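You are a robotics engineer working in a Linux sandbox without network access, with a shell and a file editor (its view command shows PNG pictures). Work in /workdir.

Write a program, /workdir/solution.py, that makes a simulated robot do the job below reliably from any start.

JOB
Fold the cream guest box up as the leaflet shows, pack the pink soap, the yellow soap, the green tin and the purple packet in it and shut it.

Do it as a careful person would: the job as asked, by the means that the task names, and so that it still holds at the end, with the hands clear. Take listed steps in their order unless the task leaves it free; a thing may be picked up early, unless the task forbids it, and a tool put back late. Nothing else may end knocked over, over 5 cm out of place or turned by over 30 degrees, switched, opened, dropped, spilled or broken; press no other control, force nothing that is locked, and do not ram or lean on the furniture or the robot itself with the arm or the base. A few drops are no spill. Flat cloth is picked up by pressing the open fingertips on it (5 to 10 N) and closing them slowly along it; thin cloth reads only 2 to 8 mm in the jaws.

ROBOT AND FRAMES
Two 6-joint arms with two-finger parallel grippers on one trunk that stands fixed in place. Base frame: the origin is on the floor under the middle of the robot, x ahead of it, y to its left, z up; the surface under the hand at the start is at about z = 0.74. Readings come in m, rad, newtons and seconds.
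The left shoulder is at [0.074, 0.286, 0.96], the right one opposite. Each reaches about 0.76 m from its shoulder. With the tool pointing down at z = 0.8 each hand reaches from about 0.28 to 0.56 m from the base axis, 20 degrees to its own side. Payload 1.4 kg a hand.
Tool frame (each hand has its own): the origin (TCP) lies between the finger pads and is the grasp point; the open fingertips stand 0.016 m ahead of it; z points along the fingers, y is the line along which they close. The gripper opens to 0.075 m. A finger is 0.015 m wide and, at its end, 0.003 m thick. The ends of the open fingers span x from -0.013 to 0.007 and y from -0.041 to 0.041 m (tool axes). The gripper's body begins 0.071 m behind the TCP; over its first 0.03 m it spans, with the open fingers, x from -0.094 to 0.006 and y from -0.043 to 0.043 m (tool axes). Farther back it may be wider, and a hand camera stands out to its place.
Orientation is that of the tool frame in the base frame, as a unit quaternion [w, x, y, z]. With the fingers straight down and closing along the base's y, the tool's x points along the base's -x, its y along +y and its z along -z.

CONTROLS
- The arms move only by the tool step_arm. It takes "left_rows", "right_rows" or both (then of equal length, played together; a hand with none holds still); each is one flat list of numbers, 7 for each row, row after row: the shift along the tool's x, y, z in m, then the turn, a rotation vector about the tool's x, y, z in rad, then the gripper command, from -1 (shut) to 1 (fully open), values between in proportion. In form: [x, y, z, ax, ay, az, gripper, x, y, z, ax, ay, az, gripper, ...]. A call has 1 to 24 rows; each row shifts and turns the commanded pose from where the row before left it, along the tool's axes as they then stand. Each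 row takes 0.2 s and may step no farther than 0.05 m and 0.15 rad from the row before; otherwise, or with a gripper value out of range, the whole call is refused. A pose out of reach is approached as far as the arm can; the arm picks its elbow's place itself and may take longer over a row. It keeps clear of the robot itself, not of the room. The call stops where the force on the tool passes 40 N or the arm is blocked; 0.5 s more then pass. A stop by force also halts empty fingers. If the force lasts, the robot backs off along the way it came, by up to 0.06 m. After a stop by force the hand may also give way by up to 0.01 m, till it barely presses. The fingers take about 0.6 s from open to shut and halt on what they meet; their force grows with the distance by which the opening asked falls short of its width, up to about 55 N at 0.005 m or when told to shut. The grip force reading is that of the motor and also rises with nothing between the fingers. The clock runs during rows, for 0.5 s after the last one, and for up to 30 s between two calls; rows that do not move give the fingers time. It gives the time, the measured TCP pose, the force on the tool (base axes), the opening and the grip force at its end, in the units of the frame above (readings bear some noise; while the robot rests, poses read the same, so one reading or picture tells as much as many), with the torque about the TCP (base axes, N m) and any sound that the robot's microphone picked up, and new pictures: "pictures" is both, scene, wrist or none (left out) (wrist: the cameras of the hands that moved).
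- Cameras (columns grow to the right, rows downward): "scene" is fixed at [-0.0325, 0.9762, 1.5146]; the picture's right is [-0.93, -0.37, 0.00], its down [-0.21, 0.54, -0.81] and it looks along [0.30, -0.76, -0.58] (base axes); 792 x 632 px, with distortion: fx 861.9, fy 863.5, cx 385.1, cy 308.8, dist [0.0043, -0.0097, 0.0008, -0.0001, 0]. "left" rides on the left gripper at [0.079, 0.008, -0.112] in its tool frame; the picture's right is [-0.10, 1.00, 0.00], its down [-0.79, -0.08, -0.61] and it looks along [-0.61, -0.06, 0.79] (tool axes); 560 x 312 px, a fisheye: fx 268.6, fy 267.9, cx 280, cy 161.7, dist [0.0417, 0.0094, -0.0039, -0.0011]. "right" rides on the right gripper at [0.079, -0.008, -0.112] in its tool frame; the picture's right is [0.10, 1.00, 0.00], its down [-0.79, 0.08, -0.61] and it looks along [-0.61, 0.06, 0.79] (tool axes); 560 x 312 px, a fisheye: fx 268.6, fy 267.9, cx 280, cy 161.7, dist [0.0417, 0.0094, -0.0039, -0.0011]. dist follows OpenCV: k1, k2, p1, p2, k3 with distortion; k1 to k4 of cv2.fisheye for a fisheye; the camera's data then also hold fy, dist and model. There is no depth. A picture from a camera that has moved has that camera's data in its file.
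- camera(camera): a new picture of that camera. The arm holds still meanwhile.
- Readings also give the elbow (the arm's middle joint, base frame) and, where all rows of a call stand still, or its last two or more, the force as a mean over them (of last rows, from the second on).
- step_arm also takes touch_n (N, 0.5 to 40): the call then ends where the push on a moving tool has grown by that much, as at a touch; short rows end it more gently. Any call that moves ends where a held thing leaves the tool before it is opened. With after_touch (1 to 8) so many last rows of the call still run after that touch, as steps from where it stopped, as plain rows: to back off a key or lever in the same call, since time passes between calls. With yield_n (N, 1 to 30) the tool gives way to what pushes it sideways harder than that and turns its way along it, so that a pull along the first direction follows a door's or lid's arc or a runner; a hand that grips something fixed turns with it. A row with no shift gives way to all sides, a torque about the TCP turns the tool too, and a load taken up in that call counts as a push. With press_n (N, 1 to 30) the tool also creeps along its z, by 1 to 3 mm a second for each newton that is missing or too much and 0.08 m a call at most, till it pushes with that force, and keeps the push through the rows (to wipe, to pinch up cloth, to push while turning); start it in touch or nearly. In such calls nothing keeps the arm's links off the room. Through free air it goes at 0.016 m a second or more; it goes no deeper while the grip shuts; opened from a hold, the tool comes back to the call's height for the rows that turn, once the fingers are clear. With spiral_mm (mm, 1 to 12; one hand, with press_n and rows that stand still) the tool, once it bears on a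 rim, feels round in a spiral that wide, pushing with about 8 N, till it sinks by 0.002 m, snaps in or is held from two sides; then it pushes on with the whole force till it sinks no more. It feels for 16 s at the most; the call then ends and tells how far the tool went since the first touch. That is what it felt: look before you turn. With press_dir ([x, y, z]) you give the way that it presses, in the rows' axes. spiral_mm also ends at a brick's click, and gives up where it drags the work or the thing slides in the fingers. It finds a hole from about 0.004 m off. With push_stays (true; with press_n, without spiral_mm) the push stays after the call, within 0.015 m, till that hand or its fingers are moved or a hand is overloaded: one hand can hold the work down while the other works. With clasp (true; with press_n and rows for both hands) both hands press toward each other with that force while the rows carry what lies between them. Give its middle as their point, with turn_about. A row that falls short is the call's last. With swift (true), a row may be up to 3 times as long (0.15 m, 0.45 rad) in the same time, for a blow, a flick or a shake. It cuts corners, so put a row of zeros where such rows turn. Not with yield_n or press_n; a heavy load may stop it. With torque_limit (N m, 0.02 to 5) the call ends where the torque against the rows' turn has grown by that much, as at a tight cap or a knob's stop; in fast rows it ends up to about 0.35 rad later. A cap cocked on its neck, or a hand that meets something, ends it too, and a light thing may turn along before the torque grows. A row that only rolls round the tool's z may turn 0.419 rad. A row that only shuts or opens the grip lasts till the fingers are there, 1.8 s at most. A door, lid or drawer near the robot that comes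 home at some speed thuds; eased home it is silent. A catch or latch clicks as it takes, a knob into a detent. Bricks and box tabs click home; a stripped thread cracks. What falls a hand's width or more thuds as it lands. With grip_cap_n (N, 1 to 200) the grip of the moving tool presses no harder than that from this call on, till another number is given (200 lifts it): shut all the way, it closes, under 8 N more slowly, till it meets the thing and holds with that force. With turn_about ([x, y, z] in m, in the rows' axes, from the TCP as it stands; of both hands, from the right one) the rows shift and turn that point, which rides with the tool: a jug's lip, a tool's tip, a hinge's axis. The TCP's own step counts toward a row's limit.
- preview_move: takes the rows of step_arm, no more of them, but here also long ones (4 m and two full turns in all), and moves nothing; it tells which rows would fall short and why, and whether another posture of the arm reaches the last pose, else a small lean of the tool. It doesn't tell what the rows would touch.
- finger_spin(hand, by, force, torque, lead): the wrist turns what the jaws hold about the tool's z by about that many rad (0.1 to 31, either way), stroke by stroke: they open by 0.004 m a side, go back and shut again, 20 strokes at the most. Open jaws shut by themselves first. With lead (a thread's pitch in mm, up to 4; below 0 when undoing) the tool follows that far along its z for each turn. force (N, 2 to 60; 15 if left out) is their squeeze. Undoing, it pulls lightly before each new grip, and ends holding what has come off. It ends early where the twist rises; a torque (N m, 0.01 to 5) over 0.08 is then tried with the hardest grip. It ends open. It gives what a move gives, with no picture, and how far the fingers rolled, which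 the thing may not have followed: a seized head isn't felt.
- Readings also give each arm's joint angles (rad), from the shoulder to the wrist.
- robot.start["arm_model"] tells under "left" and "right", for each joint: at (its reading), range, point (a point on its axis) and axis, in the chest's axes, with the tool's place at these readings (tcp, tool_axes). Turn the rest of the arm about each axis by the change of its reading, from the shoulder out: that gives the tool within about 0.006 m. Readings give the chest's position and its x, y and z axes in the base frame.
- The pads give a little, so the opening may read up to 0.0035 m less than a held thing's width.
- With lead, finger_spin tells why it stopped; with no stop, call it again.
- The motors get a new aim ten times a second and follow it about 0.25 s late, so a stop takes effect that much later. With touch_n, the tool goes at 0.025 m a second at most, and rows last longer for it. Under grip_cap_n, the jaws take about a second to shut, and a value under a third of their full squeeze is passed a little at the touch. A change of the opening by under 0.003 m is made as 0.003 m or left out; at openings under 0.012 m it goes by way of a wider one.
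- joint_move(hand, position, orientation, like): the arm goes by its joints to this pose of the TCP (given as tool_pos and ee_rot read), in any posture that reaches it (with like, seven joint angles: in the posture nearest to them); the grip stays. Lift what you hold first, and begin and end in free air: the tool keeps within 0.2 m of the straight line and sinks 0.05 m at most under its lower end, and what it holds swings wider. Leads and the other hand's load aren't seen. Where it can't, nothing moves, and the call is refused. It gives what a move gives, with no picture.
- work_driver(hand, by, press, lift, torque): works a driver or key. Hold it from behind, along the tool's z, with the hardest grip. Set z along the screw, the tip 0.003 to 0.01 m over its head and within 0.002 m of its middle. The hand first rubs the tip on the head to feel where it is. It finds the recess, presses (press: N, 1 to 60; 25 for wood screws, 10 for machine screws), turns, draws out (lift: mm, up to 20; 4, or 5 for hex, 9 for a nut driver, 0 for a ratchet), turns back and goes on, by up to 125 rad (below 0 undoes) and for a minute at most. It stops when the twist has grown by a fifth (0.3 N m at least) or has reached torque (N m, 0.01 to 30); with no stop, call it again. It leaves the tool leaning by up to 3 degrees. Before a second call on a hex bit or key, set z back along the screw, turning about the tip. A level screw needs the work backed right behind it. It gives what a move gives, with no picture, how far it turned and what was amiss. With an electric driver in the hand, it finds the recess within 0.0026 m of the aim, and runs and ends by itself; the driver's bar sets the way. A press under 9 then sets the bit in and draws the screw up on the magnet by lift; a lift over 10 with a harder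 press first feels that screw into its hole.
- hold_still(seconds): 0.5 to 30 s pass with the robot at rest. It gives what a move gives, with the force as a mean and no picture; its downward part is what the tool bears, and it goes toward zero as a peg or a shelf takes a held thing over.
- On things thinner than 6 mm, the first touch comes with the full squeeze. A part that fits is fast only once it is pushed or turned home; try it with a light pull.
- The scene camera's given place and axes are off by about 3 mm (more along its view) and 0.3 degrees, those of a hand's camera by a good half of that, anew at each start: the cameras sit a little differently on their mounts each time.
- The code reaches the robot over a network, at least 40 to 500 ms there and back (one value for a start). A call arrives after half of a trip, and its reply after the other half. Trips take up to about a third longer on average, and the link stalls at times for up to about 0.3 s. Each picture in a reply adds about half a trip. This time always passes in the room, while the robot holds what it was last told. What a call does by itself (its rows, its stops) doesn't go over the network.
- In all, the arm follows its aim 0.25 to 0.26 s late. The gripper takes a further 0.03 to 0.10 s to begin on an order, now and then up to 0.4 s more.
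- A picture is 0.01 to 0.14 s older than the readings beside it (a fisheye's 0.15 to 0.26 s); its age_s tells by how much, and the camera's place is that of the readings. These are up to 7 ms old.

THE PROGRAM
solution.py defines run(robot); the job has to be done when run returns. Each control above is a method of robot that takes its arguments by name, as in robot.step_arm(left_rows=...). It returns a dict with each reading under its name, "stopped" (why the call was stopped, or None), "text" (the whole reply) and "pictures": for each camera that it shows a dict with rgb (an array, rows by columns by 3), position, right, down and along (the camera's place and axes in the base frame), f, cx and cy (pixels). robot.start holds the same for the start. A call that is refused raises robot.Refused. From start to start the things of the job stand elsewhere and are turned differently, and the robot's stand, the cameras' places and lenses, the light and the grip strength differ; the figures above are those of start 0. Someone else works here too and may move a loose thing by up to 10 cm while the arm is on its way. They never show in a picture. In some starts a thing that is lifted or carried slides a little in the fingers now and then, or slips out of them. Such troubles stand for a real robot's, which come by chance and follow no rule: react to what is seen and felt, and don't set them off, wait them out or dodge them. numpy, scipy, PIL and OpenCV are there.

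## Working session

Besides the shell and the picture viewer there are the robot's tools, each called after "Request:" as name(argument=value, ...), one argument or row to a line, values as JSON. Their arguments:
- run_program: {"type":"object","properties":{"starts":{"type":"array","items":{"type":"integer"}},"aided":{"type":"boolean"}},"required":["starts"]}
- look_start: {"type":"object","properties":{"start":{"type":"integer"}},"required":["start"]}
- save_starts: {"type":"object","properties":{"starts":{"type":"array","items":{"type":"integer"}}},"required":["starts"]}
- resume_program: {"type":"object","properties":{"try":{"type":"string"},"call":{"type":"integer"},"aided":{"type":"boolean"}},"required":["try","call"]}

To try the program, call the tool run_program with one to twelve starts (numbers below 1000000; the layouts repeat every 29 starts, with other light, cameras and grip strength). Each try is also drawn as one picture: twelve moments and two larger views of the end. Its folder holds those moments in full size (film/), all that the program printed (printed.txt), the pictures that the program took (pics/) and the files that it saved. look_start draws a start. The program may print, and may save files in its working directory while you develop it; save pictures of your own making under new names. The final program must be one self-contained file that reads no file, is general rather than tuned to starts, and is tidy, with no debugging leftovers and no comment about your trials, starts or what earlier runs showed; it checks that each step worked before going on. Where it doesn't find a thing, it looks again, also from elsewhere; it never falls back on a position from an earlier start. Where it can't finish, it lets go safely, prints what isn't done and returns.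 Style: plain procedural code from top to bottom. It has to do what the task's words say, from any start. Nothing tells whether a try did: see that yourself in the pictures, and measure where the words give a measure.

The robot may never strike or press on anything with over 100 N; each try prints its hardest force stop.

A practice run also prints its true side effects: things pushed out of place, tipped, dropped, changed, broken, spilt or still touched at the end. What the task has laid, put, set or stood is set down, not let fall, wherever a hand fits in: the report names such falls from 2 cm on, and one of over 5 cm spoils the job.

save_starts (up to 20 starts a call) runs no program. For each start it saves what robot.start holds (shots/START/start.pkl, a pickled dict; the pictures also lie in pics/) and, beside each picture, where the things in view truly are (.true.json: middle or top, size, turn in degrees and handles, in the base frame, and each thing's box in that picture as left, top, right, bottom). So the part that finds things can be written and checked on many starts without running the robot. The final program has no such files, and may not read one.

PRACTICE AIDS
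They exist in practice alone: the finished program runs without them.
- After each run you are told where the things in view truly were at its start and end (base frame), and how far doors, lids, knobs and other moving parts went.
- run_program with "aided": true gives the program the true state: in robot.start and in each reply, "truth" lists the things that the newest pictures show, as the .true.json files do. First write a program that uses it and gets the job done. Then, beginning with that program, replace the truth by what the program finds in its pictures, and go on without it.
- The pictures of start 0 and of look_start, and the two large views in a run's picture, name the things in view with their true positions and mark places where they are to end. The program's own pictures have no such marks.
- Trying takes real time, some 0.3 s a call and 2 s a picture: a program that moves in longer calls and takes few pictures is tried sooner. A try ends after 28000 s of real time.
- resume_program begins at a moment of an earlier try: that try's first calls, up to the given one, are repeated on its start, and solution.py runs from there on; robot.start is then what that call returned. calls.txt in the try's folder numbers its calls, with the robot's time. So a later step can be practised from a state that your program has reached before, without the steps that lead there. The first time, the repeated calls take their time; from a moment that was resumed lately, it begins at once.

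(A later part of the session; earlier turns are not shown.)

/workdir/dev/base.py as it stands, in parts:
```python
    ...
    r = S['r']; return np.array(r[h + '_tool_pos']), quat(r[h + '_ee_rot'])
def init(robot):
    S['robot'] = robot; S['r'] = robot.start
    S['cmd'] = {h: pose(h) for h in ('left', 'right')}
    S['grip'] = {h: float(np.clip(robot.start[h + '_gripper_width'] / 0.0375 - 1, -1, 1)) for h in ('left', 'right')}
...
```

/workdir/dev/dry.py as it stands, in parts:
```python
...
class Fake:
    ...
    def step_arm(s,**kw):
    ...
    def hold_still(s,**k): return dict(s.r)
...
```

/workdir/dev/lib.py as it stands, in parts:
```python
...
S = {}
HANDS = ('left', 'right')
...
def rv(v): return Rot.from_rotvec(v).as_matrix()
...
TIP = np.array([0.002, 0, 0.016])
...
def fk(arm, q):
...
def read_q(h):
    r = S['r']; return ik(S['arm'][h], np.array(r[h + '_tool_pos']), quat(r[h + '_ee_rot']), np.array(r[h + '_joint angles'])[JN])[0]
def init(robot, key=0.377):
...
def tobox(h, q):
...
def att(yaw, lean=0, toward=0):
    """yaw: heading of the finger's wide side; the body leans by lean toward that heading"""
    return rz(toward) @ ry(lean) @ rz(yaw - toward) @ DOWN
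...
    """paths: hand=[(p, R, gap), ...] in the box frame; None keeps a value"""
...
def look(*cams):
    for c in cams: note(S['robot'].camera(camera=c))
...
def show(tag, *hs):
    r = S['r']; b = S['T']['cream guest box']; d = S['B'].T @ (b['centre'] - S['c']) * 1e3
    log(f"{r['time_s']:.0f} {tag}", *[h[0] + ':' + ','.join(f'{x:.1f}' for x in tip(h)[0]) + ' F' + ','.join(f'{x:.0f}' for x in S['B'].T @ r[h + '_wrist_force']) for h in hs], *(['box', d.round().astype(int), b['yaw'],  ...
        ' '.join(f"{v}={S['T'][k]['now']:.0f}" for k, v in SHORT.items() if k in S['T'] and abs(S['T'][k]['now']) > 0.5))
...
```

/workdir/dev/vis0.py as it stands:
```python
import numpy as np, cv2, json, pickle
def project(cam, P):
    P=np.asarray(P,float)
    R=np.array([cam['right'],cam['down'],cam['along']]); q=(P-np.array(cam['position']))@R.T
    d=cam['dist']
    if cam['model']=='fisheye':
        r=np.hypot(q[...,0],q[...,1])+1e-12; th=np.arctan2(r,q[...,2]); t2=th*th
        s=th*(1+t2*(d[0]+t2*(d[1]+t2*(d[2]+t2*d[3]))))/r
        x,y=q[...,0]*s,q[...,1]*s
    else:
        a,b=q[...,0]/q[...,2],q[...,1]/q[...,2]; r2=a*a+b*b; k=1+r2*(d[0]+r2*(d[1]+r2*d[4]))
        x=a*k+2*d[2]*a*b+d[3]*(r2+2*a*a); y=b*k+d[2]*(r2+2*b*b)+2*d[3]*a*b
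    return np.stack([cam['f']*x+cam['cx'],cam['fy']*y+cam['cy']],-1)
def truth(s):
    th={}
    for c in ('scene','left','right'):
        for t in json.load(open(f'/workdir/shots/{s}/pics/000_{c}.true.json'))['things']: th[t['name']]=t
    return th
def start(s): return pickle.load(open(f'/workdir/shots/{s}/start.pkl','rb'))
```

```bash
cd /workdir && cat dev/lib.py && cat dev/e3.py && cat dev/dry.py
```

```text
import numpy as np, cv2, time, pickle
from scipy.spatial.transform import Rotation as Rot
np.set_printoptions(precision=1, suppress=True, linewidth=200)
S = {}
HANDS = ('left', 'right')
def quat(q): return Rot.from_quat([q[1], q[2], q[3], q[0]]).as_matrix()
def rv(v): return Rot.from_rotvec(v).as_matrix()
def rz(d): return rv([0, 0, np.radians(d)])
def ry(d): return rv([0, np.radians(d), 0])
def rx(d): return rv([np.radians(d), 0, 0])
DOWN = np.diag([-1., 1, -1])
TIP = np.array([0.002, 0, 0.016])
def log(*a):
    with open('log.txt', 'a') as f: print(*a, file=f)
JN = [0, 1, 3, 4, 5, 6]
def skew(a): return np.array([[0, -a[2], a[1]], [a[2], 0, -a[0]], [-a[1], a[0], 0]])
def load_arms(st):
    arms = {}
    c = np.array(st['chest position']); A = np.array(st['chest axes']).T
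    for h, m in st['arm_model'].items():
        ax = np.array(m['axis'])[JN] @ A.T; ax /= np.linalg.norm(ax, axis=1)[:, None]
        K = np.array([skew(a) for a in ax])
        arms[h] = dict(at=np.array(m['at'])[JN], rng=np.array(m['range'])[JN], pt=np.array(m['point'])[JN] @ A.T + c, ax=ax, K=K, K2=K @ K,
                       tcp=A @ np.array(m['tcp']) + c, R=Rot.from_matrix(A @ np.array(m['tool_axes']).T).as_matrix())
    return arms
def fk(arm, q):
    R = np.eye(3); t = np.zeros(3); pts = []; axs = []
    d = q - arm['at']
    E = np.eye(3) + np.sin(d)[:, None, None] * arm['K'] + (1 - np.cos(d))[:, None, None] * arm['K2']
    for i in range(6):
        p = R @ arm['pt'][i] + t
        pts.append(p); axs.append(R @ arm['ax'][i])
        R = R @ E[i]; t = p - R @ arm['pt'][i]
    return R @ arm['tcp'] + t, R @ arm['R'], np.array(pts), np.array(axs)
def ik(arm, p, R, q):
    q = np.array(q, float)
    for it in range(60):
        p1, R1, pts, axs = fk(arm, q)
        e = np.r_[p - p1, 0.2 * Rot.from_matrix(R @ R1.T).as_rotvec()]
        if np.linalg.norm(e) < 2e-5: break
        J = np.vstack([np.cross(axs, p1 - pts).T, 0.2 * axs.T])
        dq = np.linalg.solve(J.T @ J + 1e-5 * np.eye(6), J.T @ e)
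        q = q + dq * min(1, 0.4 / np.abs(dq).max())
    margin = min((q - arm['rng'][:, 0]).min(), (arm['rng'][:, 1] - q).min())
    return q, (margin if np.linalg.norm(e) < 1e-3 else -9)
Q0 = np.array([0, 0.5, 1.3, 1.0, 1.57, 0])
CAL = {0.377: dict(left=[-4.4, 1.4, 5.5, -50.3, 0.5, 44.3, -10.2, -1.1, 0.5, 2.2, -18.0], right=[-2.2, -0.9, 8.0, -95.9, -2.7, -24.8, -20.1, -0.1, 2.1, -12.5, -20.5]),
       0.41: dict(left=[6.7, -5.7, 7.0, -75.3, 37.1, -1.9, -15.5, -4.3, 1.1, 6.6, -11.4], right=[9.6, -12.6, 4.8, 7.9, 28.3, 12.8, 4.8, -0.6, -1.7, -8.6, -10.3]),
       0.461: dict(left=[-11.6, -9.2, 5.5, -7.3, -36.6, -11.3, -0.3, 0.2, -2.1, 6.6, -8.9], right=[5.5, -8.4, 4.5, 30.5, 28.7, -42.3, 9.1, 2.9, -1.9, -6.1, -12.9]),
       0.403: dict(left=[-8.5, 0.9, 7.2, -22.8, -8.3, -13.4, -3.5, -4.0, -0.1, 8.4, -18.5], right=[0.9, -3.6, 5.0, -5.2, -17.0, -2.1, 2.9, -4.2, -2.1, -8.5, -16.6])}
FLEX = np.array([0, .74, .74, 5, 5, 0]) / 1e3; PLAY = np.array([1.5, .6, .5, .3, 0, 0]) / 1e3
def sag(arm, q):
    p, R, pts, axs = fk(arm, q)
    cm = np.array([(pts[1] + pts[2]) / 2, (pts[2] + pts[3]) / 2, pts[3], pts[4], pts[5] + R[:, 2] * 0.03]); w = 9.81 * np.array([1.47, 0.98, 0.47, 0.4, 0.7])
    lever = np.array([w[max(j - 1, 0):] @ (cm[max(j - 1, 0):] - pts[j]) for j in range(6)])
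    return FLEX * (lever[:, 0] * axs[:, 1] - lever[:, 1] * axs[:, 0])
def true_arm(arm, y):
    Rb = rv([y[9], y[10], 0]); o = arm['pt'][0]; ax = arm['ax'] @ Rb.T; K = np.array([skew(a) for a in ax])
    return dict(arm, at=arm['at'] - y[:6], pt=(arm['pt'] - o) @ Rb.T + o + y[6:9], ax=ax, K=K, K2=K @ K, tcp=Rb @ (arm['tcp'] - o) + o + y[6:9], R=Rb @ arm['R'])
KP = np.array([80, 80, 80, 40, 10, 10.]); LAG = np.array([2.2, 6.5, 5, 3.5, 4, 4.5]) / 1e3
def read_q(h):
    r = S['r']; return ik(S['arm'][h], np.array(r[h + '_tool_pos']), quat(r[h + '_ee_rot']), np.array(r[h + '_joint angles'])[JN])[0]
def init(robot, key=0.377):
    S['robot'] = robot; S['r'] = robot.start; S['arm'] = load_arms(robot.start)
    S['cmd'] = {h: (np.array(S['r'][h + '_tool_pos']), quat(S['r'][h + '_ee_rot'])) for h in HANDS}
    S['gap'] = {h: S['r'][h + '_gripper_width'] * 1e3 for h in HANDS}
    S['true'] = {h: true_arm(S['arm'][h], np.array(CAL[key][h]) / 1e3) for h in HANDS}
    S['off'] = {h: sag(S['arm'][h], read_q(h)) for h in HANDS}
    S['q'] = {h: read_q(h) + S['off'][h] for h in HANDS}
    S['F'] = {h: np.zeros(3) for h in HANDS}; S['s'] = {h: np.zeros(6) for h in HANDS}; S['trace'] = []
    S['T'] = {}; note(robot.start); frame()
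def note(r):
    for t in r.get('truth', []): S['T'][t['name'].replace('cream guest box ', '')] = t
def frame():
    b = S['T']['cream guest box']; S['c'] = np.array(b['centre'][:2] + [0.74]); S['B'] = rz(b['yaw'])
def tobox(h, q):
    p, R = fk(S['true'][h], q)[:2]; return S['B'].T @ (p + R @ TIP - S['c']) * 1e3, S['B'].T @ R
def aim(h): return tobox(h, S['q'][h])
def tip(h): return tobox(h, read_q(h) + S['off'][h])
def att(yaw, lean=0, toward=0):
    """yaw: heading of the finger's wide side; the body leans by lean toward that heading"""
    return rz(toward) @ ry(lean) @ rz(yaw - toward) @ DOWN
def go(speed=36, turn=7.5, pics=None, **paths):
    """paths: hand=[(p, R, gap), ...] in the box frame; None keeps a value"""
    K = max(len(v) for v in paths.values()); cur = {h: (*aim(h), S['gap'][h], S['F'][h]) for h in paths}; rows = {h: [] for h in paths}
    for k in range(K):
        nxt = {}
        for h, v in paths.items():
            w = (tuple(v[min(k, len(v) - 1)]) + (None, None, None))[:4]
            nxt[h] = tuple(c if x is None else np.array(x, float) for c, x in zip(cur[h], w))
        W = {h: Rot.from_matrix(cur[h][1].T @ nxt[h][1]).as_rotvec() for h in paths}
        n = int(np.ceil(max(max(np.linalg.norm(nxt[h][0] - cur[h][0]) / speed, np.degrees(np.linalg.norm(W[h])) / turn, np.linalg.norm(nxt[h][3] - cur[h][3]) / 3, 1) for h in paths)))
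        for h in paths:
            worst = 9
            for i in range(1, n + 1):
                s = i / n; R = S['B'] @ cur[h][1] @ rv(W[h] * s); p = S['c'] + S['B'] @ (cur[h][0] * (1 - s) + nxt[h][0] * s) / 1e3 - R @ TIP
                q, m = ik(S['true'][h], p, R, S['q'][h]); S['s'][h] = np.clip(S['s'][h] + (q - S['q'][h]) / 0.004, -1, 1); S['q'][h] = q
                S['F'][h] = cur[h][3] * (1 - s) + nxt[h][3] * s; _, _, pts, axs = fk(S['true'][h], q)
                tau = np.cross(axs, p + R @ TIP - pts) @ (S['B'] @ S['F'][h]); S['off'][h] = sag(S['arm'][h], q) - FLEX * tau - PLAY * S['s'][h]
                qc = q - S['off'][h] + tau / KP + LAG * S['s'][h]; rg = S['arm'][h]['rng']
                worst = min(worst, m if m == -9 else min((qc - rg[:, 0]).min(), (rg[:, 1] - qc).min()))
                pc, Rc = fk(S['arm'][h], qc)[:2]; p0, R0 = S['cmd'][h]
                S['gap'][h] = float(cur[h][2] * (1 - s) + nxt[h][2] * s)
                rows[h].append([*(R0.T @ (pc - p0)), *Rot.from_matrix(R0.T @ Rc).as_rotvec(), np.clip(S['gap'][h] / 37.5 - 1, -1, 1)])
                S['cmd'][h] = (pc, Rc)
            if worst < 0.01: log('LIMIT', h, nxt[h][0], worst, np.degrees(qc))
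        cur = nxt
    N = len(rows[h])
    for i in range(0, N, 24):
        kw = {h + '_rows': [float(x) for r in rows[h][i:i + 24] for x in r] for h in paths}
        if pics and i + 24 >= N: kw['pictures'] = pics
        S['r'] = S['robot'].step_arm(**kw); note(S['r'])
        for g in paths: S['trace'].append(dict(h=g, qc=ik(S['arm'][g], *S['cmd'][g], S['q'][g])[0], qd=S['q'][g] - S['off'][g], q=read_q(g), s=S['s'][g], F=S['F'][g], W=np.r_[S['r'][g + '_wrist_force'], S['r'][g + '_ft_torque']], t=S['r']['time_s']))
        extra = [l for l in S['r']['text'].split('\n') if not l.startswith(('time_s', 'left_', 'right_', 'chest', 'stops so')) and 'joints allow' not in l]
        if extra or S['r']['stopped']: log('   !!', S['r']['stopped'], extra)
        if S['r']['stopped'] or 'out of reach' in S['r']['text']: look('scene'); raise RuntimeError('stopped')
def look(*cams):
    for c in cams: note(S['robot'].camera(camera=c))
SHORT = {'left side': 'LS', 'right side': 'RS', 'left front ear': 'lfe', 'right front ear': 'rfe', 'left back ear': 'lbe', 'right back ear': 'rbe', 'front wall': 'FW', 'wall top': 'WT', 'inner wall': 'IW', 'back wall': 'BW', 'lid': 'LID', 'left lid wing': 'lw', 'right lid wing': 'rw', 'lid flap': 'fl'}
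def show(tag, *hs):
    r = S['r']; b = S['T']['cream guest box']; d = S['B'].T @ (b['centre'] - S['c']) * 1e3
    log(f"{r['time_s']:.0f} {tag}", *[h[0] + ':' + ','.join(f'{x:.1f}' for x in tip(h)[0]) + ' F' + ','.join(f'{x:.0f}' for x in S['B'].T @ r[h + '_wrist_force']) for h in hs], *(['box', d.round().astype(int), b['yaw'], b['tilt']] if abs(d).max() > 2.1 or abs(rz(b['yaw']) - S['B']).max() > .02 else []),
        ' '.join(f"{v}={S['T'][k]['now']:.0f}" for k, v in SHORT.items() if k in S['T'] and abs(S['T'][k]['now']) > 0.5))
def _line(a, b, r, n): return [[*p, r] for p in np.linspace(a, b, n)]
def hand_balls(gap):
    b = _line([-44, 0, -165], [-44, 0, -110], 33, 3) + _line([-10, 0, -112], [70, 0, -112], 7, 6) + [[82, 0, -116, 17]]
    for y in (-25, 0, 25): b += _line([-78, y, -80], [-10, y, -80], 19, 4)
    for s in (-1, 1):
        for z, x0, t in ((13, -3, 3), (7, -9, 4), (0, -17, 5.5), (-10, -28, 7.5), (-20, -40, 11.5), (-32, -55, 17), (-52, -94, 23)):
            b += _line([x0 + t / 2, s * (gap + t) / 2, z], [6 - t / 2, s * (gap + t) / 2, z], t / 2, 5)
    return np.array(b) / 1e3
def balls(arm, q, gap):
    p, R, pts, axs = fk(arm, q); hb = hand_balls(gap)
    f = pts[3] - pts[2]; f /= np.linalg.norm(f); up = np.cross(f, axs[2]); w = p + R @ [-0.044, 0, -0.165]; o = pts[4] - w; o /= np.linalg.norm(o)
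    b = _line(pts[1] * .3 + pts[2] * .7, pts[2], .045, 2) + _line(pts[2] + .058 * up + .015 * f, pts[3], .036, 8) + _line(pts[3] + .035 * o, w + .06 * o, .036, 3)
    return np.vstack([b, np.c_[hb[:, :3] @ R.T + p, hb[:, 3]]])
def apart(a, b): return (np.linalg.norm(a[:, None, :3] - b[None, :, :3], axis=2) - a[:, None, 3] - b[None, :, 3]).min()
def shelf(a): return (np.linalg.norm(np.maximum(abs(a[:, :3] - [0.04, 0, 0.83]) - [0.12, 0.43, 0.03], 0), axis=1) - a[:, 3])[2:].min()
def run(robot):
    init(robot,0.461); N=None
    go(left=[([-133,10,80],att(-90,20,180),0)]); go(right=[([45,-45,80],att(0,35,-90),0)])
    go(right=[([45,-45,15],),([45,-45,3],),(N,N,N,[0,0,-12])],left=[([-133,30,15],)])
    for R,gap in ((att(-90,0,180),0),(att(-90,15,180),0),(att(-90,35,180),0),(att(-90,-15,180),0),(att(-90,0,180),30),(att(-90,35,180),30),(att(0,0,180),0)):
        o=R[:,1]*gap/2*np.sign(R[0,1])
        go(left=[(o+[-133,30,15],R,gap)]); go(left=[(o+[-133,30,0],N,N,[0,0,-1])],speed=4); show('down','left')
        for f in (1,4):
            go(left=[(o+[-127,30,0],N,N,[f,0,-1])],speed=2); show(f'in {f}','left')
        look('left')
        for x,z,f in ((-127,3,4),(-127,7,4)):
            go(left=[(o+[x,30,z],N,N,[f,0,0])],speed=2); show(f'lift {x} {z}','left')
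        go(left=[(o+[-140,30,15],N,N,[0,0,0])]); show('back')
    pickle.dump((S['arm'],S['trace']),open('trace.pkl','wb'))
import sys,os; sys.path.insert(0,'/workdir/dev')
from vis0 import start,truth,project
exec(open('/workdir/solution.py').read())
class Fake:
    def __init__(s,n):
        s.start=start(n) if isinstance(n,int) else pickle.load(open(n,'rb'))
        if 'truth' not in s.start: s.start['truth']=list(truth(n).values())
        s.r=dict(s.start); s.r['text']=''; s.arm=load_arms(s.start); s.n=0
        s.q={h:np.array(s.r[h+'_joint angles'])[JN] for h in HANDS}; s.c={h:(np.array(s.r[h+'_tool_pos']),quat(s.r[h+'_ee_rot'])) for h in HANDS}; s.g={h:s.r[h+'_gripper_width']*1e3 for h in HANDS}
    def step_arm(s,**kw):
        rows={h:np.reshape(kw[h+'_rows'],(-1,7)) for h in HANDS if h+'_rows' in kw}; n=len(list(rows.values())[0]); s.n+=1; m=np.ones(5)
        qe={h:ik(s.arm[h],*S['cmd'][h],S['q'][h])[0] for h in HANDS}
        for i in range(n):
            for h in rows:
                r=rows[h][i]; p,R=s.c[h]; s.c[h]=(p+R@r[:3],R@rv(r[3:6])); s.q[h]=ik(s.arm[h],*s.c[h],s.q[h])[0]; s.g[h]=(r[6]+1)*37.5
                if np.linalg.norm(r[:3])>.05 or np.linalg.norm(r[3:6])>.15: print('REFUSED',s.n,h,r)
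            a,b=[balls(S['true'][h],s.q[h]+S['q'][h]-qe[h],s.g[h]) for h in HANDS]
            m=np.minimum(m,[apart(a,b),shelf(a),shelf(b)]+[(c[:,2]-c[:,3])[c[:,3]>.011].min()-.74 for c in (a,b)])
        if m.min()<0.008: print('call',s.n,'arms,shelfL,shelfR,tableL,tableR',m*1e3,[aim(h)[0] for h in HANDS])
        for h in HANDS:
            x=Rot.from_matrix(s.c[h][1]).as_quat(); s.r[h+'_tool_pos']=s.c[h][0]; s.r[h+'_ee_rot']=np.roll(x,1); s.r[h+'_joint angles']=np.insert(s.q[h],2,0); s.r[h+'_gripper_width']=s.g[h]/1e3
        s.r['time_s']+=n*.2+.8; return dict(s.r)
    def hold_still(s,**k): return dict(s.r)
    def camera(s,camera):
        if camera=='scene': print('q',[np.degrees(s.q[h]).round() for h in HANDS],'apart',round(1e3*apart(*[balls(s.arm[h],s.q[h],s.g[h]) for h in HANDS])))
        return {}
def log(*a):
    if a[0]=='LIMIT': print(*a)
if __name__=='__main__':
    os.chdir('/tmp'); f=Fake(int(sys.argv[1]) if sys.argv[1].isdigit() else '/workdir/'+sys.argv[1]); run(f); print('calls',f.n,'time',round(f.r['time_s']))
```

View /workdir/start0/pics/000_scene.png

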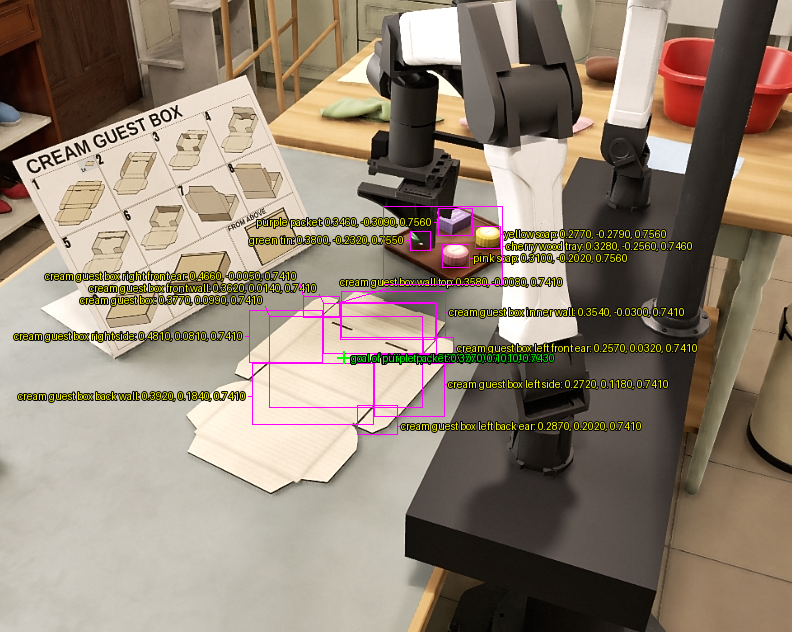

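```bash
cd /workdir && cat runs/012_start26/log.txt; ls runs/012_start26 runs/012_start26/pics v | head -100; cat dev/fitcal.py; cat dev/ana2.py; cat dev/vis0.py dev/chk.py
```

```text
11 down l:-135.5,31.7,-1.2 F0,-1,7 
12 in 1 l:-127.6,31.3,-0.3 F-2,1,0 
13 in 4 l:-126.8,33.2,0.4 F-5,1,-1 LS=1
14 lift -127 3 l:-126.8,34.0,2.7 F-2,1,-2 LS=4
16 lift -127 7 l:-112.3,31.3,13.6 F-0,-1,0 LS=1
17 back LS=1
19 down l:-136.1,32.8,-0.4 F-2,-1,5 LS=1
21 in 1 l:-126.7,32.2,-0.5 F-2,0,1 LS=1
22 in 4 l:-125.8,32.9,0.2 F-4,0,-0 LS=1
23 lift -127 3 l:-115.9,34.4,8.5 F-1,0,-1 LS=1
24 lift -127 7 l:-111.6,30.0,14.0 F1,-1,-1 LS=1
25 back LS=1
28 down l:-134.0,34.0,0.0 F-3,-0,6 LS=1
29 in 1 l:-126.4,30.8,1.2 F-1,0,0 LS=1
30 in 4 l:-123.0,32.1,2.6 F-3,3,2 
32 lift -127 3 l:-115.9,31.1,11.5 F-0,0,-1 
33 lift -127 7 l:-115.1,30.4,14.4 F-1,0,-3 
34 back 
38 down l:-133.9,31.1,-0.5 F1,-1,6 
39 in 1 l:-128.0,31.2,-0.0 F-3,1,1 
40 in 4 l:-126.6,32.6,0.3 F-0,-2,0 
41 lift -127 3 l:-126.3,33.8,2.6 F-2,1,0 LS=2
42 lift -127 7 l:-110.6,31.7,11.9 F2,-1,0 LS=1
43 back LS=1
46 down l:-120.6,32.7,1.6 F0,-0,6 
47 in 1 l:-115.1,34.2,1.8 F-2,1,1 
48 in 4 l:-99.6,35.1,3.2 F-0,1,1 
50 lift -127 3 l:-95.2,32.1,8.4 F-2,2,-0 
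51 lift -127 7 l:-93.5,31.9,12.0 F0,-0,0 
52 back 
55 down l:-122.7,33.6,9.3 F-3,2,8 
56 in 1 l:-116.8,31.6,9.4 F-0,1,1 
57 in 4 l:-104.2,30.1,15.3 F-1,-0,0 
58 lift -127 3 l:-102.5,29.6,20.8 F0,-1,-2 
60 lift -127 7 l:-102.8,28.9,23.7 F-1,-0,-0 
61 back 
66 down l:-136.2,31.3,-1.3 F-2,1,4 
67 in 1 l:-132.6,31.5,-0.9 F-3,1,1 
68 in 4 l:-131.5,33.0,-0.4 F-1,-2,-0 box [2 2 1] 2.0 0 
70 lift -127 3 l:-118.2,31.2,4.3 F1,-2,-1 box [2 2 1] 2.0 0 LS=1
71 lift -127 7 l:-112.1,28.4,9.8 F-0,-1,0 box [2 2 1] 2.0 0 LS=1
72 back box [2 2 1] 2.0 0 LS=1
runs/012_start26:
calls.txt
film
film.png
log.txt
pics
printed.txt
solution.py
trace.pkl

runs/012_start26/pics:
000_left.json
000_left.png
000_right.json
000_right.png
000_scene.json
000_scene.png
010_left.json
010_left.png
019_left.json
019_left.png
029_left.json
029_left.png
038_left.json
038_left.png
048_left.json
048_left.png
057_left.json
057_left.png
067_left.json
067_left.png

v:
a.jpg
a.png
all0.jpg
all1.jpg
blank.png
cal.pkl
leaf.png
ref.npy
import sys; sys.path.insert(0,'/workdir/dev')
from vis0 import *
exec(open('/workdir/dev/base.py').read()); exec(open('/workdir/dev/kin.py').read())
from scipy.ndimage import map_coordinates
HALF=[(0,-151),(30.5,-151),(32,-154),(64,-154),(65.5,-151),(81,-151),(84.5,-112.4),(84.5,-107),(88,-107),(89.5,-107),(89.5,-115),(114,-115),(124,-96),(124,-64.5),(126,-64.5),(126,64.5),(124,64.5),(124,90),(114.5,109),(89.5,109),(83.3,109),(83.3,112),(94,116),(102,124),(113.3,144),(113.3,210.5),(83.3,222),(83.3,229.5),(76.5,229.5),(66.5,259),(0,259)]
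POLY=np.array(HALF+[(-x,y) for x,y in HALF[-2:0:-1]])/1e3
def samples(POLY,step=0.004):
    P=[];N=[];I=[]
    for i in range(len(POLY)):
        a,b=POLY[i],POLY[(i+1)%len(POLY)]; L=np.linalg.norm(b-a)
        if L<0.009: continue
        t=(b-a)/L
        for s in np.linspace(0.003,L-0.003,max(2,int(L/step))):
            P.append(a+t*s);N.append([t[1],-t[0]]);I.append(i)
    return np.array(P),np.array(N),np.array(I)
PS,NS,IS=samples(POLY)
def moved(cam,x):
    R=rv(x[3:]); c=dict(cam); c['position']=cam['position']+x[:3]
    for k in ('right','down','along'): c[k]=R@cam[k]
    return c
def fit(cam,c,yaw,dbg=None):
    Rb=rz(yaw); P=np.c_[PS,0*PS[:,0]]@Rb.T+[c[0],c[1],0.7427]; N=np.c_[NS,0*PS[:,0]]@Rb.T
    g=cv2.GaussianBlur(cam['rgb'][...,:2].astype(np.float32).mean(2),(0,0),0.6)
    dark=cv2.dilate(cv2.morphologyEx((g<55).astype(np.uint8),cv2.MORPH_OPEN,np.ones((5,5))),np.ones((9,9)))
    gb=cv2.GaussianBlur(g,(0,0),1.5)
    def px(c_):
        u=project(c_,P); n=project(c_,P+N*0.001)-u; t=project(c_,P+np.cross([0,0,1],N)*0.001)-u
        m=np.c_[t[:,1],-t[:,0]]; m/=np.linalg.norm(m,axis=1)[:,None]; sc=(m*n).sum(1); m*=np.sign(sc)[:,None]; return u,m,abs(sc)
    at=lambda im,u:map_coordinates(im,[u[...,1],u[...,0]],order=1,mode='nearest')
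    best=(-1,0)
    for a in np.radians(np.arange(-6,7,2)):
        c1=moved(cam,np.r_[0,0,0,cam['along']*a]); u,m,_=px(c1); u=u[::3];m=m[::3]
        d=np.stack(np.meshgrid(np.arange(-36,37,2),np.arange(-36,37,2)),-1).reshape(-1,1,2)
        sc=(np.clip(at(gb,u+d-3*m)-at(gb,u+d+3*m),-10,20)*(at(dark,u+d)==0)).sum(1); i=sc.argmax()
        if sc[i]>best[0]: best=(sc[i],moved(c1,np.r_[0,0,0,(-c1['down']*d[i,0,0]+c1['right']*d[i,0,1])/cam['f']]))
    c1=best[1]
    for rad in (10,8,6,4,3,3,3,2.5,2.5,2.5):
        u,m,scale=px(c1); s=np.arange(-rad-1,rad+1.01,0.25)
        pr=at(g,u[:,None]+s[None,:,None]*m[:,None]); gr=pr[:,:-6]-pr[:,6:]; gr=cv2.GaussianBlur(gr,(9,1),1.5); k=gr.argmax(1); kk=np.clip(k,1,gr.shape[1]-2); ii=np.arange(len(k)); a_,b_,c_=gr[ii,kk-1],gr[ii,kk],gr[ii,kk+1]; off=s[3:-3][k]+0.25*np.clip(0.5*(a_-c_)/(a_-2*b_+c_-1e-9),-.5,.5)
        ok=(gr.max(1)>6)&(k>0)&(k<gr.shape[1]-1)&(at(dark,u)==0)&(u[:,0]>4)&(u[:,0]<555)&(u[:,1]>4)&(u[:,1]<307)
        J=np.stack([((project(moved(c1,e*1e-5),P)-u)*m).sum(1)/1e-5 for e in np.eye(6)],1); x=np.zeros(6)
        for _ in range(8):
            r=off-J@x; w=ok/(1+(r/(rad*0.2))**2); H=J.T@(J*w[:,None]); x=np.linalg.solve(H+np.diag([1e4]*3+[100]*3),J.T@(w*off))
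        c1=moved(c1,x)
    if dbg is not None:
        im=cv2.resize(cam['rgb'][...,::-1],None,fx=2,fy=2)
        for p in project(cam,P): cv2.circle(im,tuple((p*2+.5).astype(int)),1,(255,0,0),-1)
        for p,o in zip(project(c1,P),w): cv2.circle(im,tuple((p*2+.5).astype(int)),1,(0,255,0) if o>.3 else (0,0,255),-1)
        dbg.append(im)
    facing=((c1['position']-P)*N).sum(1)>0
    return c1,(w>0.3).sum(),np.median(abs(r[ok])),H,(r/scale,w>0.1,facing)
if __name__=='__main__':
    out=[];dbg=[];RES=[]
    for s in (0,6,26,7):
        st,data=pickle.load(open(f'runs/004_start{s}/cal.pkl','rb')); arms=load_arms(st)
        b=[t for t in st['truth'] if t['name']=='cream guest box'][0]
        for i,(h,cmd,r) in enumerate(data):
            cam=r['pictures'][h]; c1,n,res,H,rr=fit(cam,b['centre'],b['yaw'],dbg if i==3 else None); RES.append(rr)
            A=np.array([cam[k] for k in ('right','down','along')]).T;B=np.array([c1[k] for k in ('right','down','along')]).T
            D=B@np.linalg.inv(A); p=np.array(r[h+'_tool_pos']);R=quat(r[h+'_ee_rot']); pt=c1['position']+D@(p-cam['position'])
            q=np.array(r[h+'_joint angles'])[JN]; pf,Rf,_,_=fk(arms[h],q); qt,_=ik(arms[h],pt,D@R,q)
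            if 0: print(s,h,n,round(res,2),'dp',np.round((pt-p)*1e3,1),'dr',np.round(np.degrees(Rot.from_matrix(D).as_rotvec()),1),'fk',np.round(np.linalg.norm(pf-p)*1e3,1),'dq',np.round(np.degrees(qt-q),1))
            out.append(dict(s=s,h=h,n=n,res=res,p=p,R=R,pt=pt,Rt=D@R,q=q,cmd=cmd,arm=arms[h],H=H,cp=cam['position'],cpt=c1['position'],F=r[h+'_wrist_force'],T=r[h+'_ft_torque'],c=b['centre']))
    pickle.dump(out,open('v/cal.pkl','wb'))
    cv2.imwrite('v/a.jpg',cv2.resize(np.vstack([np.hstack(dbg[:2]),np.hstack(dbg[2:])]),None,fx=.7,fy=.7))
    r=np.array([x[0] for x in RES]);w=np.array([x[1] for x in RES]);f=np.array([x[2] for x in RES])
    for i in np.unique(IS):
        if i<len(HALF)-1:
            m=(IS==i)|(IS==len(POLY)-1-i); print(HALF[i],HALF[i+1],[round(float(np.median(r[:,m][(w&ff)[:,m]])),2) for ff in (f,~f)])
import sys; sys.path.insert(0,'dev')
from ana import *
np.set_printoptions(precision=2)
D=[d for d in D if d['n']>110 and d['res']<0.3]
for d in D: d['f']=feats(d); d['qm']=ik(d['arm'],d['p'],d['R'],d['q'])[0]
G=np.array([0,.74,.74,5,5,0])/1e3; K=-np.array([1.5,.6,.5,.3,0,0])/1e3
def err(d,y):
    f=d['f']; p,R=fk(d['arm'],d['qm']+y[:6]+(G+y[18:24])*f['tau']+(K+y[24:30])*np.tanh(f['dq']/0.002)+y[30:36]*(d['qm']-Q0))[:2]; p=p+R@y[6:9]; R=R@rv(y[9:12]); o=d['arm']['pt'][0]; Rb=rv(y[15:18]); p=Rb@(p-o)+o+y[12:15]; R=Rb@R
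    return np.r_[d['pt']-p,Rot.from_matrix(d['Rt']@R.T).as_rotvec()]
W=1/np.array([.001]*3+[.003]*3); z=1e-6
base=np.r_[[.05]*6,[.0015]*3,[.003]*3,[.02]*3,[.03,.03,z],[z]*18]
def mod(i,v): b=base.copy(); b[i]=v; return b
for name,pr in (('base',base),('Tt',mod(slice(6,9),.02)),('Tr',mod(slice(9,12),.05)),('G',mod(slice(18,24),[z,.001,.001,.01,.01,z])),('K',mod(slice(24,30),.002)),('Q',mod(slice(30,36),.02))):
  out=[]
  for s in (0,6,26,7):
    for h in ('left','right'):
        dd=[d for d in D if d['s']==s and d['h']==h]; y=np.zeros(36)
        for it in range(3):
            e=np.array([err(d,y) for d in dd]); A=np.stack([(e-np.array([err(d,y+v*1e-6) for d in dd]))/1e-6 if p>z else 0*e for v,p in zip(np.eye(36),pr)],-1); t=e+A@y
            w=W*(1 if it==0 else 1/np.sqrt(1+((e*W)**2).mean(1)/2))[...,None] if it else W*np.ones((len(dd),1))
            def sol(m):
                a=(A*w[...,None])[m].reshape(-1,36); return np.linalg.solve(a.T@a+np.diag(1/pr**2),a.T@(t*w)[m].ravel())
            y=sol(np.ones(len(dd),bool))
        out+=[t[i]-A[i]@sol(np.arange(len(dd))!=i) for i in range(len(dd))]
        if name=='base': print(s,h,np.round(y[:17]*1e3,1).tolist())
        if name in('G','K'): print('   ',np.round(y[18:30]*1e3,1)[pr[18:30]>z].tolist(),end='')
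  print(name,np.median(np.abs(out),0)*1.48*[1e3,1e3,1e3,57.3,57.3,57.3])
import numpy as np, cv2, json, pickle
def project(cam, P):
    P=np.asarray(P,float)
    R=np.array([cam['right'],cam['down'],cam['along']]); q=(P-np.array(cam['position']))@R.T
    d=cam['dist']
    if cam['model']=='fisheye':
        r=np.hypot(q[...,0],q[...,1])+1e-12; th=np.arctan2(r,q[...,2]); t2=th*th
        s=th*(1+t2*(d[0]+t2*(d[1]+t2*(d[2]+t2*d[3]))))/r
        x,y=q[...,0]*s,q[...,1]*s
    else:
        a,b=q[...,0]/q[...,2],q[...,1]/q[...,2]; r2=a*a+b*b; k=1+r2*(d[0]+r2*(d[1]+r2*d[4]))
        x=a*k+2*d[2]*a*b+d[3]*(r2+2*a*a); y=b*k+d[2]*(r2+2*b*b)+2*d[3]*a*b
    return np.stack([cam['f']*x+cam['cx'],cam['fy']*y+cam['cy']],-1)
def truth(s):
    th={}
    for c in ('scene','left','right'):
        for t in json.load(open(f'/workdir/shots/{s}/pics/000_{c}.true.json'))['things']: th[t['name']]=t
    return th
def start(s): return pickle.load(open(f'/workdir/shots/{s}/start.pkl','rb'))
import sys,glob; sys.path.insert(0,'dev')
from fitcal import *
def load(f):
    cam=json.load(open(f[:-3]+'json')); cam={k:(np.array(v) if isinstance(v,list) else v) for k,v in cam.items()}; cam['rgb']=cv2.imread(f)[...,::-1].copy(); return cam
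if __name__=='__main__':
    dbg=[]; st=start(6)
    for h in ('left','right'):
        cam=load(sorted(glob.glob(f'runs/010_start6/pics/*{h}.png'))[1])
        c1,n,res,H,_=fit(cam,[0.41,0.105],6.7,dbg)
        M=lambda c:np.array([c[k] for k in ('right','down','along')]).T
        c0=st['pictures'][h]; t=M(c0).T@(st[h+'_tool_pos']+quat(st[h+'_ee_rot'])@[.002,0,.016]-c0['position'])
        print(h,n,res,[rz(7).T@(c['position']+M(c)@t-[.41,.105,.74])*1e3 for c in (cam,c1)])
    cv2.imwrite('v/a.jpg',cv2.resize(np.hstack(dbg),None,fx=.7,fy=.7))
```

```bash
cd /workdir && python3 - <<'E'
s=open('dev/lib.py').read()
s=s.replace("S['T'] = {}; note","S['side'] = {h: 0 for h in HANDS}; S['shut'] = {h: False for h in HANDS}; S['T'] = {}; note")
s=s.replace("def tobox(h, q):\n    p, R = fk(S['true'][h], q)[:2]; return S['B'].T @ (p + R @ TIP - S['c']) * 1e3, S['B'].T @ R",
"def ref(h, gap): return TIP + [0, S['side'][h] * gap / 2e3, 0]\ndef tobox(h, q, gap):\n    p, R = fk(S['true'][h], q)[:2]; return S['B'].T @ (p + R @ ref(h, gap) - S['c']) * 1e3, S['B'].T @ R")
s=s.replace("return tobox(h, S['q'][h])","return tobox(h, S['q'][h], S['gap'][h])").replace("return tobox(h, read_q(h) + S['off'][h])","return tobox(h, read_q(h) + S['off'][h], S['r'][h + '_gripper_width'] * 1e3)")
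s=s.replace("pics=None, **paths","pics=None, cap=None, **paths")
s=s.replace("s = i / n; R = S['B'] @ cur[h][1] @ rv(W[h] * s); p = S['c'] + S['B'] @ (cur[h][0] * (1 - s) + nxt[h][0] * s) / 1e3 - R @ TIP","s = i / n; S['gap'][h] = float(cur[h][2] * (1 - s) + nxt[h][2] * s); t = ref(h, S['gap'][h]); R = S['B'] @ cur[h][1] @ rv(W[h] * s); p = S['c'] + S['B'] @ (cur[h][0] * (1 - s) + nxt[h][0] * s) / 1e3 - R @ t")
s=s.replace("np.cross(axs, p + R @ TIP - pts)","np.cross(axs, p + R @ t - pts)")
s=s.replace("                S['gap'][h] = float(cur[h][2] * (1 - s) + nxt[h][2] * s)\n","")
s=s.replace("np.clip(S['gap'][h] / 37.5 - 1, -1, 1)]","-1 if S['shut'][h] else np.clip(S['gap'][h] / 37.5 - 1, -1, 1)]")
s=s.replace("        S['r'] = S['robot'].step_arm(**kw)","        if cap: kw['grip_cap_n'] = cap\n        S['r'] = S['robot'].step_arm(**kw)")
s=s.replace("for x in S['B'].T @ r[h + '_wrist_force']) for h in hs]","for x in S['B'].T @ r[h + '_wrist_force']) + (f\" g{r[h + '_gripper_width'] * 1e3:.1f}/{r[h + '_gripper_force']:.0f}\" if r[h + '_gripper_width'] > .001 else '') for h in hs]")
s=s.replace("def init(robot, key=0.377):\n","def init(robot):\n    key = [t for t in robot.start['truth'] if t['name'] == 'cream guest box'][0]['centre'][0]; key = S.get('key', key); S['key'] = key\n")
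open('dev/lib.py','w').write(s)
E
cat > dev/e3.py <<'E'
def run(robot):
    init(robot); N=None
    cap,press,xin={0.377:(6,15,-72),0.41:(10,20,-72),0.461:(4,12,-66),0.403:(15,25,-78)}[S['key']]
    go(left=[([-100,10,80],att(-90,3,180),75)])
    S['side']['left']=np.sign(att(-90)[0,1])
    g=xin+136
    go(left=[([xin,10,15],N,g)]); go(left=[([xin,10,2.7],),(N,N,N,[0,0,-press])],speed=4); show('down','left')
    S['shut']['left']=True
    go(left=[(N,N,xin+126)]+[(N,)]*8,cap=cap); show('shut','left'); look('left')
    d=xin+86.5
    for a in (3,6,9,12,16,20,25,30,40,50,60):
        e=np.array([d+39.5*np.cos(np.radians(a)),39.5*np.sin(np.radians(a))-2.7])
        go(left=[(N,att(-90,np.degrees(np.arctan2(e[1],e[0])),0),np.linalg.norm(e))],turn=1.5); show(f'a {a}','left')
    look('left','scene')
    S['shut']['left']=False
    go(left=[(N,N,75,[0,0,0]),(N,),(N,)]); go(left=[([xin,10,60],)]); show('off','left')
    robot.hold_still(seconds=5); look('scene'); show('later')
E
cat dev/lib.py dev/e3.py > solution.py; for n in 0 6 26 7; do python3 dev/dry.py $n; done
```

```text
q [array([ 34.,  68.,  69.,  86.,  73., -78.]), array([-0.,  4., 96., 80., 90., -1.])] apart 271
LIMIT left [-72.   10.    2.7] -0.0037719262350646154 [ 35.3  60.9  73.4  88.2  72.7 -74. ]
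LIMIT left [-72.   10.    2.7] -0.0037719262350646154 [ 35.3  60.9  73.4  88.2  72.7 -74. ]
LIMIT left [-72.   10.    2.7] -0.0037719262350646154 [ 35.3  60.9  73.4  88.2  72.7 -74. ]
LIMIT left [-72.  10.  60.] -0.15314578399100953 [ 35.1  54.4  71.2  96.8  72.8 -74.1]
q [array([ 35.,  54.,  71.,  97.,  73., -74.]), array([-0.,  4., 96., 80., 90., -1.])] apart 236
calls 17 time 29
LIMIT left [-72.   10.    2.7] -0.052547841067857926 [ 28.3  77.4  53.7  91.   66.1 -66.2]
q [array([ 28.,  77.,  54.,  91.,  66., -66.]), array([25.,  5., 89., 86., 90., 25.])] apart 211
LIMIT left [-72.   10.    2.7] -0.10647516228843545 [ 29.4  67.8  58.6  94.1  63.3 -61.4]
LIMIT left [-72.   10.    2.7] -0.10647516228843545 [ 29.4  67.8  58.6  94.1  63.3 -61.4]
LIMIT left [-72.   10.    2.7] -0.10647516228843545 [ 29.4  67.8  58.6  94.1  63.3 -61.4]
call 16 arms,shelfL,shelfR,tableL,tableR [181.  121.7 189.6  -6.4 323.1] [array([-72. ,  10. ,   2.7]), array([-163.2, -268.3,  267.7])]
LIMIT left [-72.  10.  60.] -0.25269051666380915 [ 29.3  61.9  55.9 102.5  63.4 -61.6]
q [array([ 29.,  62.,  56., 102.,  63., -62.]), array([25.,  5., 89., 86., 90., 25.])] apart 181
calls 17 time 30
LIMIT left [-66.   10.    2.7] -0.04152078530383507 [ 34.5  80.2  37.7  90.4  73.3 -57.7]
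LIMIT left [-66.   10.    2.7] -9 [ 33.   82.2  36.8  95.5  70.8 -60.8]
q [array([ 33.,  82.,  37.,  96.,  71., -61.]), array([11.,  8., 86., 87., 90., 11.])] apart 224
LIMIT left [-81.5  21.4   2.6] -0.11350123226933428 [ 34.1  73.5  43.3  94.3  69.4 -58.3]
LIMIT left [-81.5  21.4   2.6] -0.1093429609551857 [ 34.1  73.5  43.3  94.3  69.4 -58.3]
LIMIT left [-81.5  21.4   2.6] -0.1093429609551857 [ 34.1  73.5  43.3  94.3  69.4 -58.3]
LIMIT left [-66.  10.  60.] -9 [ 33.9  83.5  10.9 117.2  69.5 -58.5]
q [array([ 34.,  81.,  17., 114.,  70., -58.]), array([11.,  8., 86., 87., 90., 11.])] apart 180
calls 17 time 28
q [array([ 29.,  78.,  58.,  81.,  61., -53.]), array([14., 11., 99., 70., 90., 14.])] apart 222
call 16 arms,shelfL,shelfR,tableL,tableR [180.7 121.3 178.  -28.  251.3] [array([-78. ,  10. ,   2.7]), array([-203.6, -250.4,  195.1])]
LIMIT left [-78.  10.  60.] -0.09930649503438671 [ 30.5  61.1  58.7  93.7  51.9 -46.2]
q [array([ 31.,  61.,  59.,  94.,  52., -46.]), array([14., 11., 99., 70., 90., 14.])] apart 156
calls 17 time 31
```

```bash
cd /workdir && sed -i 's/(3,6,9,12,16,20,25,30,40,50,60)/(3,6,9,12,16,20,25,30,38)/; s/go(left=\[(\[xin,10,60\],)\])/go(left=[([xin,10,60],att(-90,3,180))])/' dev/e3.py && cat dev/lib.py dev/e3.py > solution.py; for n in 0 6 26 7; do python3 dev/dry.py $n | grep -v '^q'; done
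```

```text
calls 15 time 26
calls 15 time 26
calls 15 time 25
call 14 arms,shelfL,shelfR,tableL,tableR [146.6 107.5 178.   -7.  251.3] [array([-78. ,  10. ,   2.7]), array([-203.6, -250.4,  195.1])]
calls 15 time 27
```

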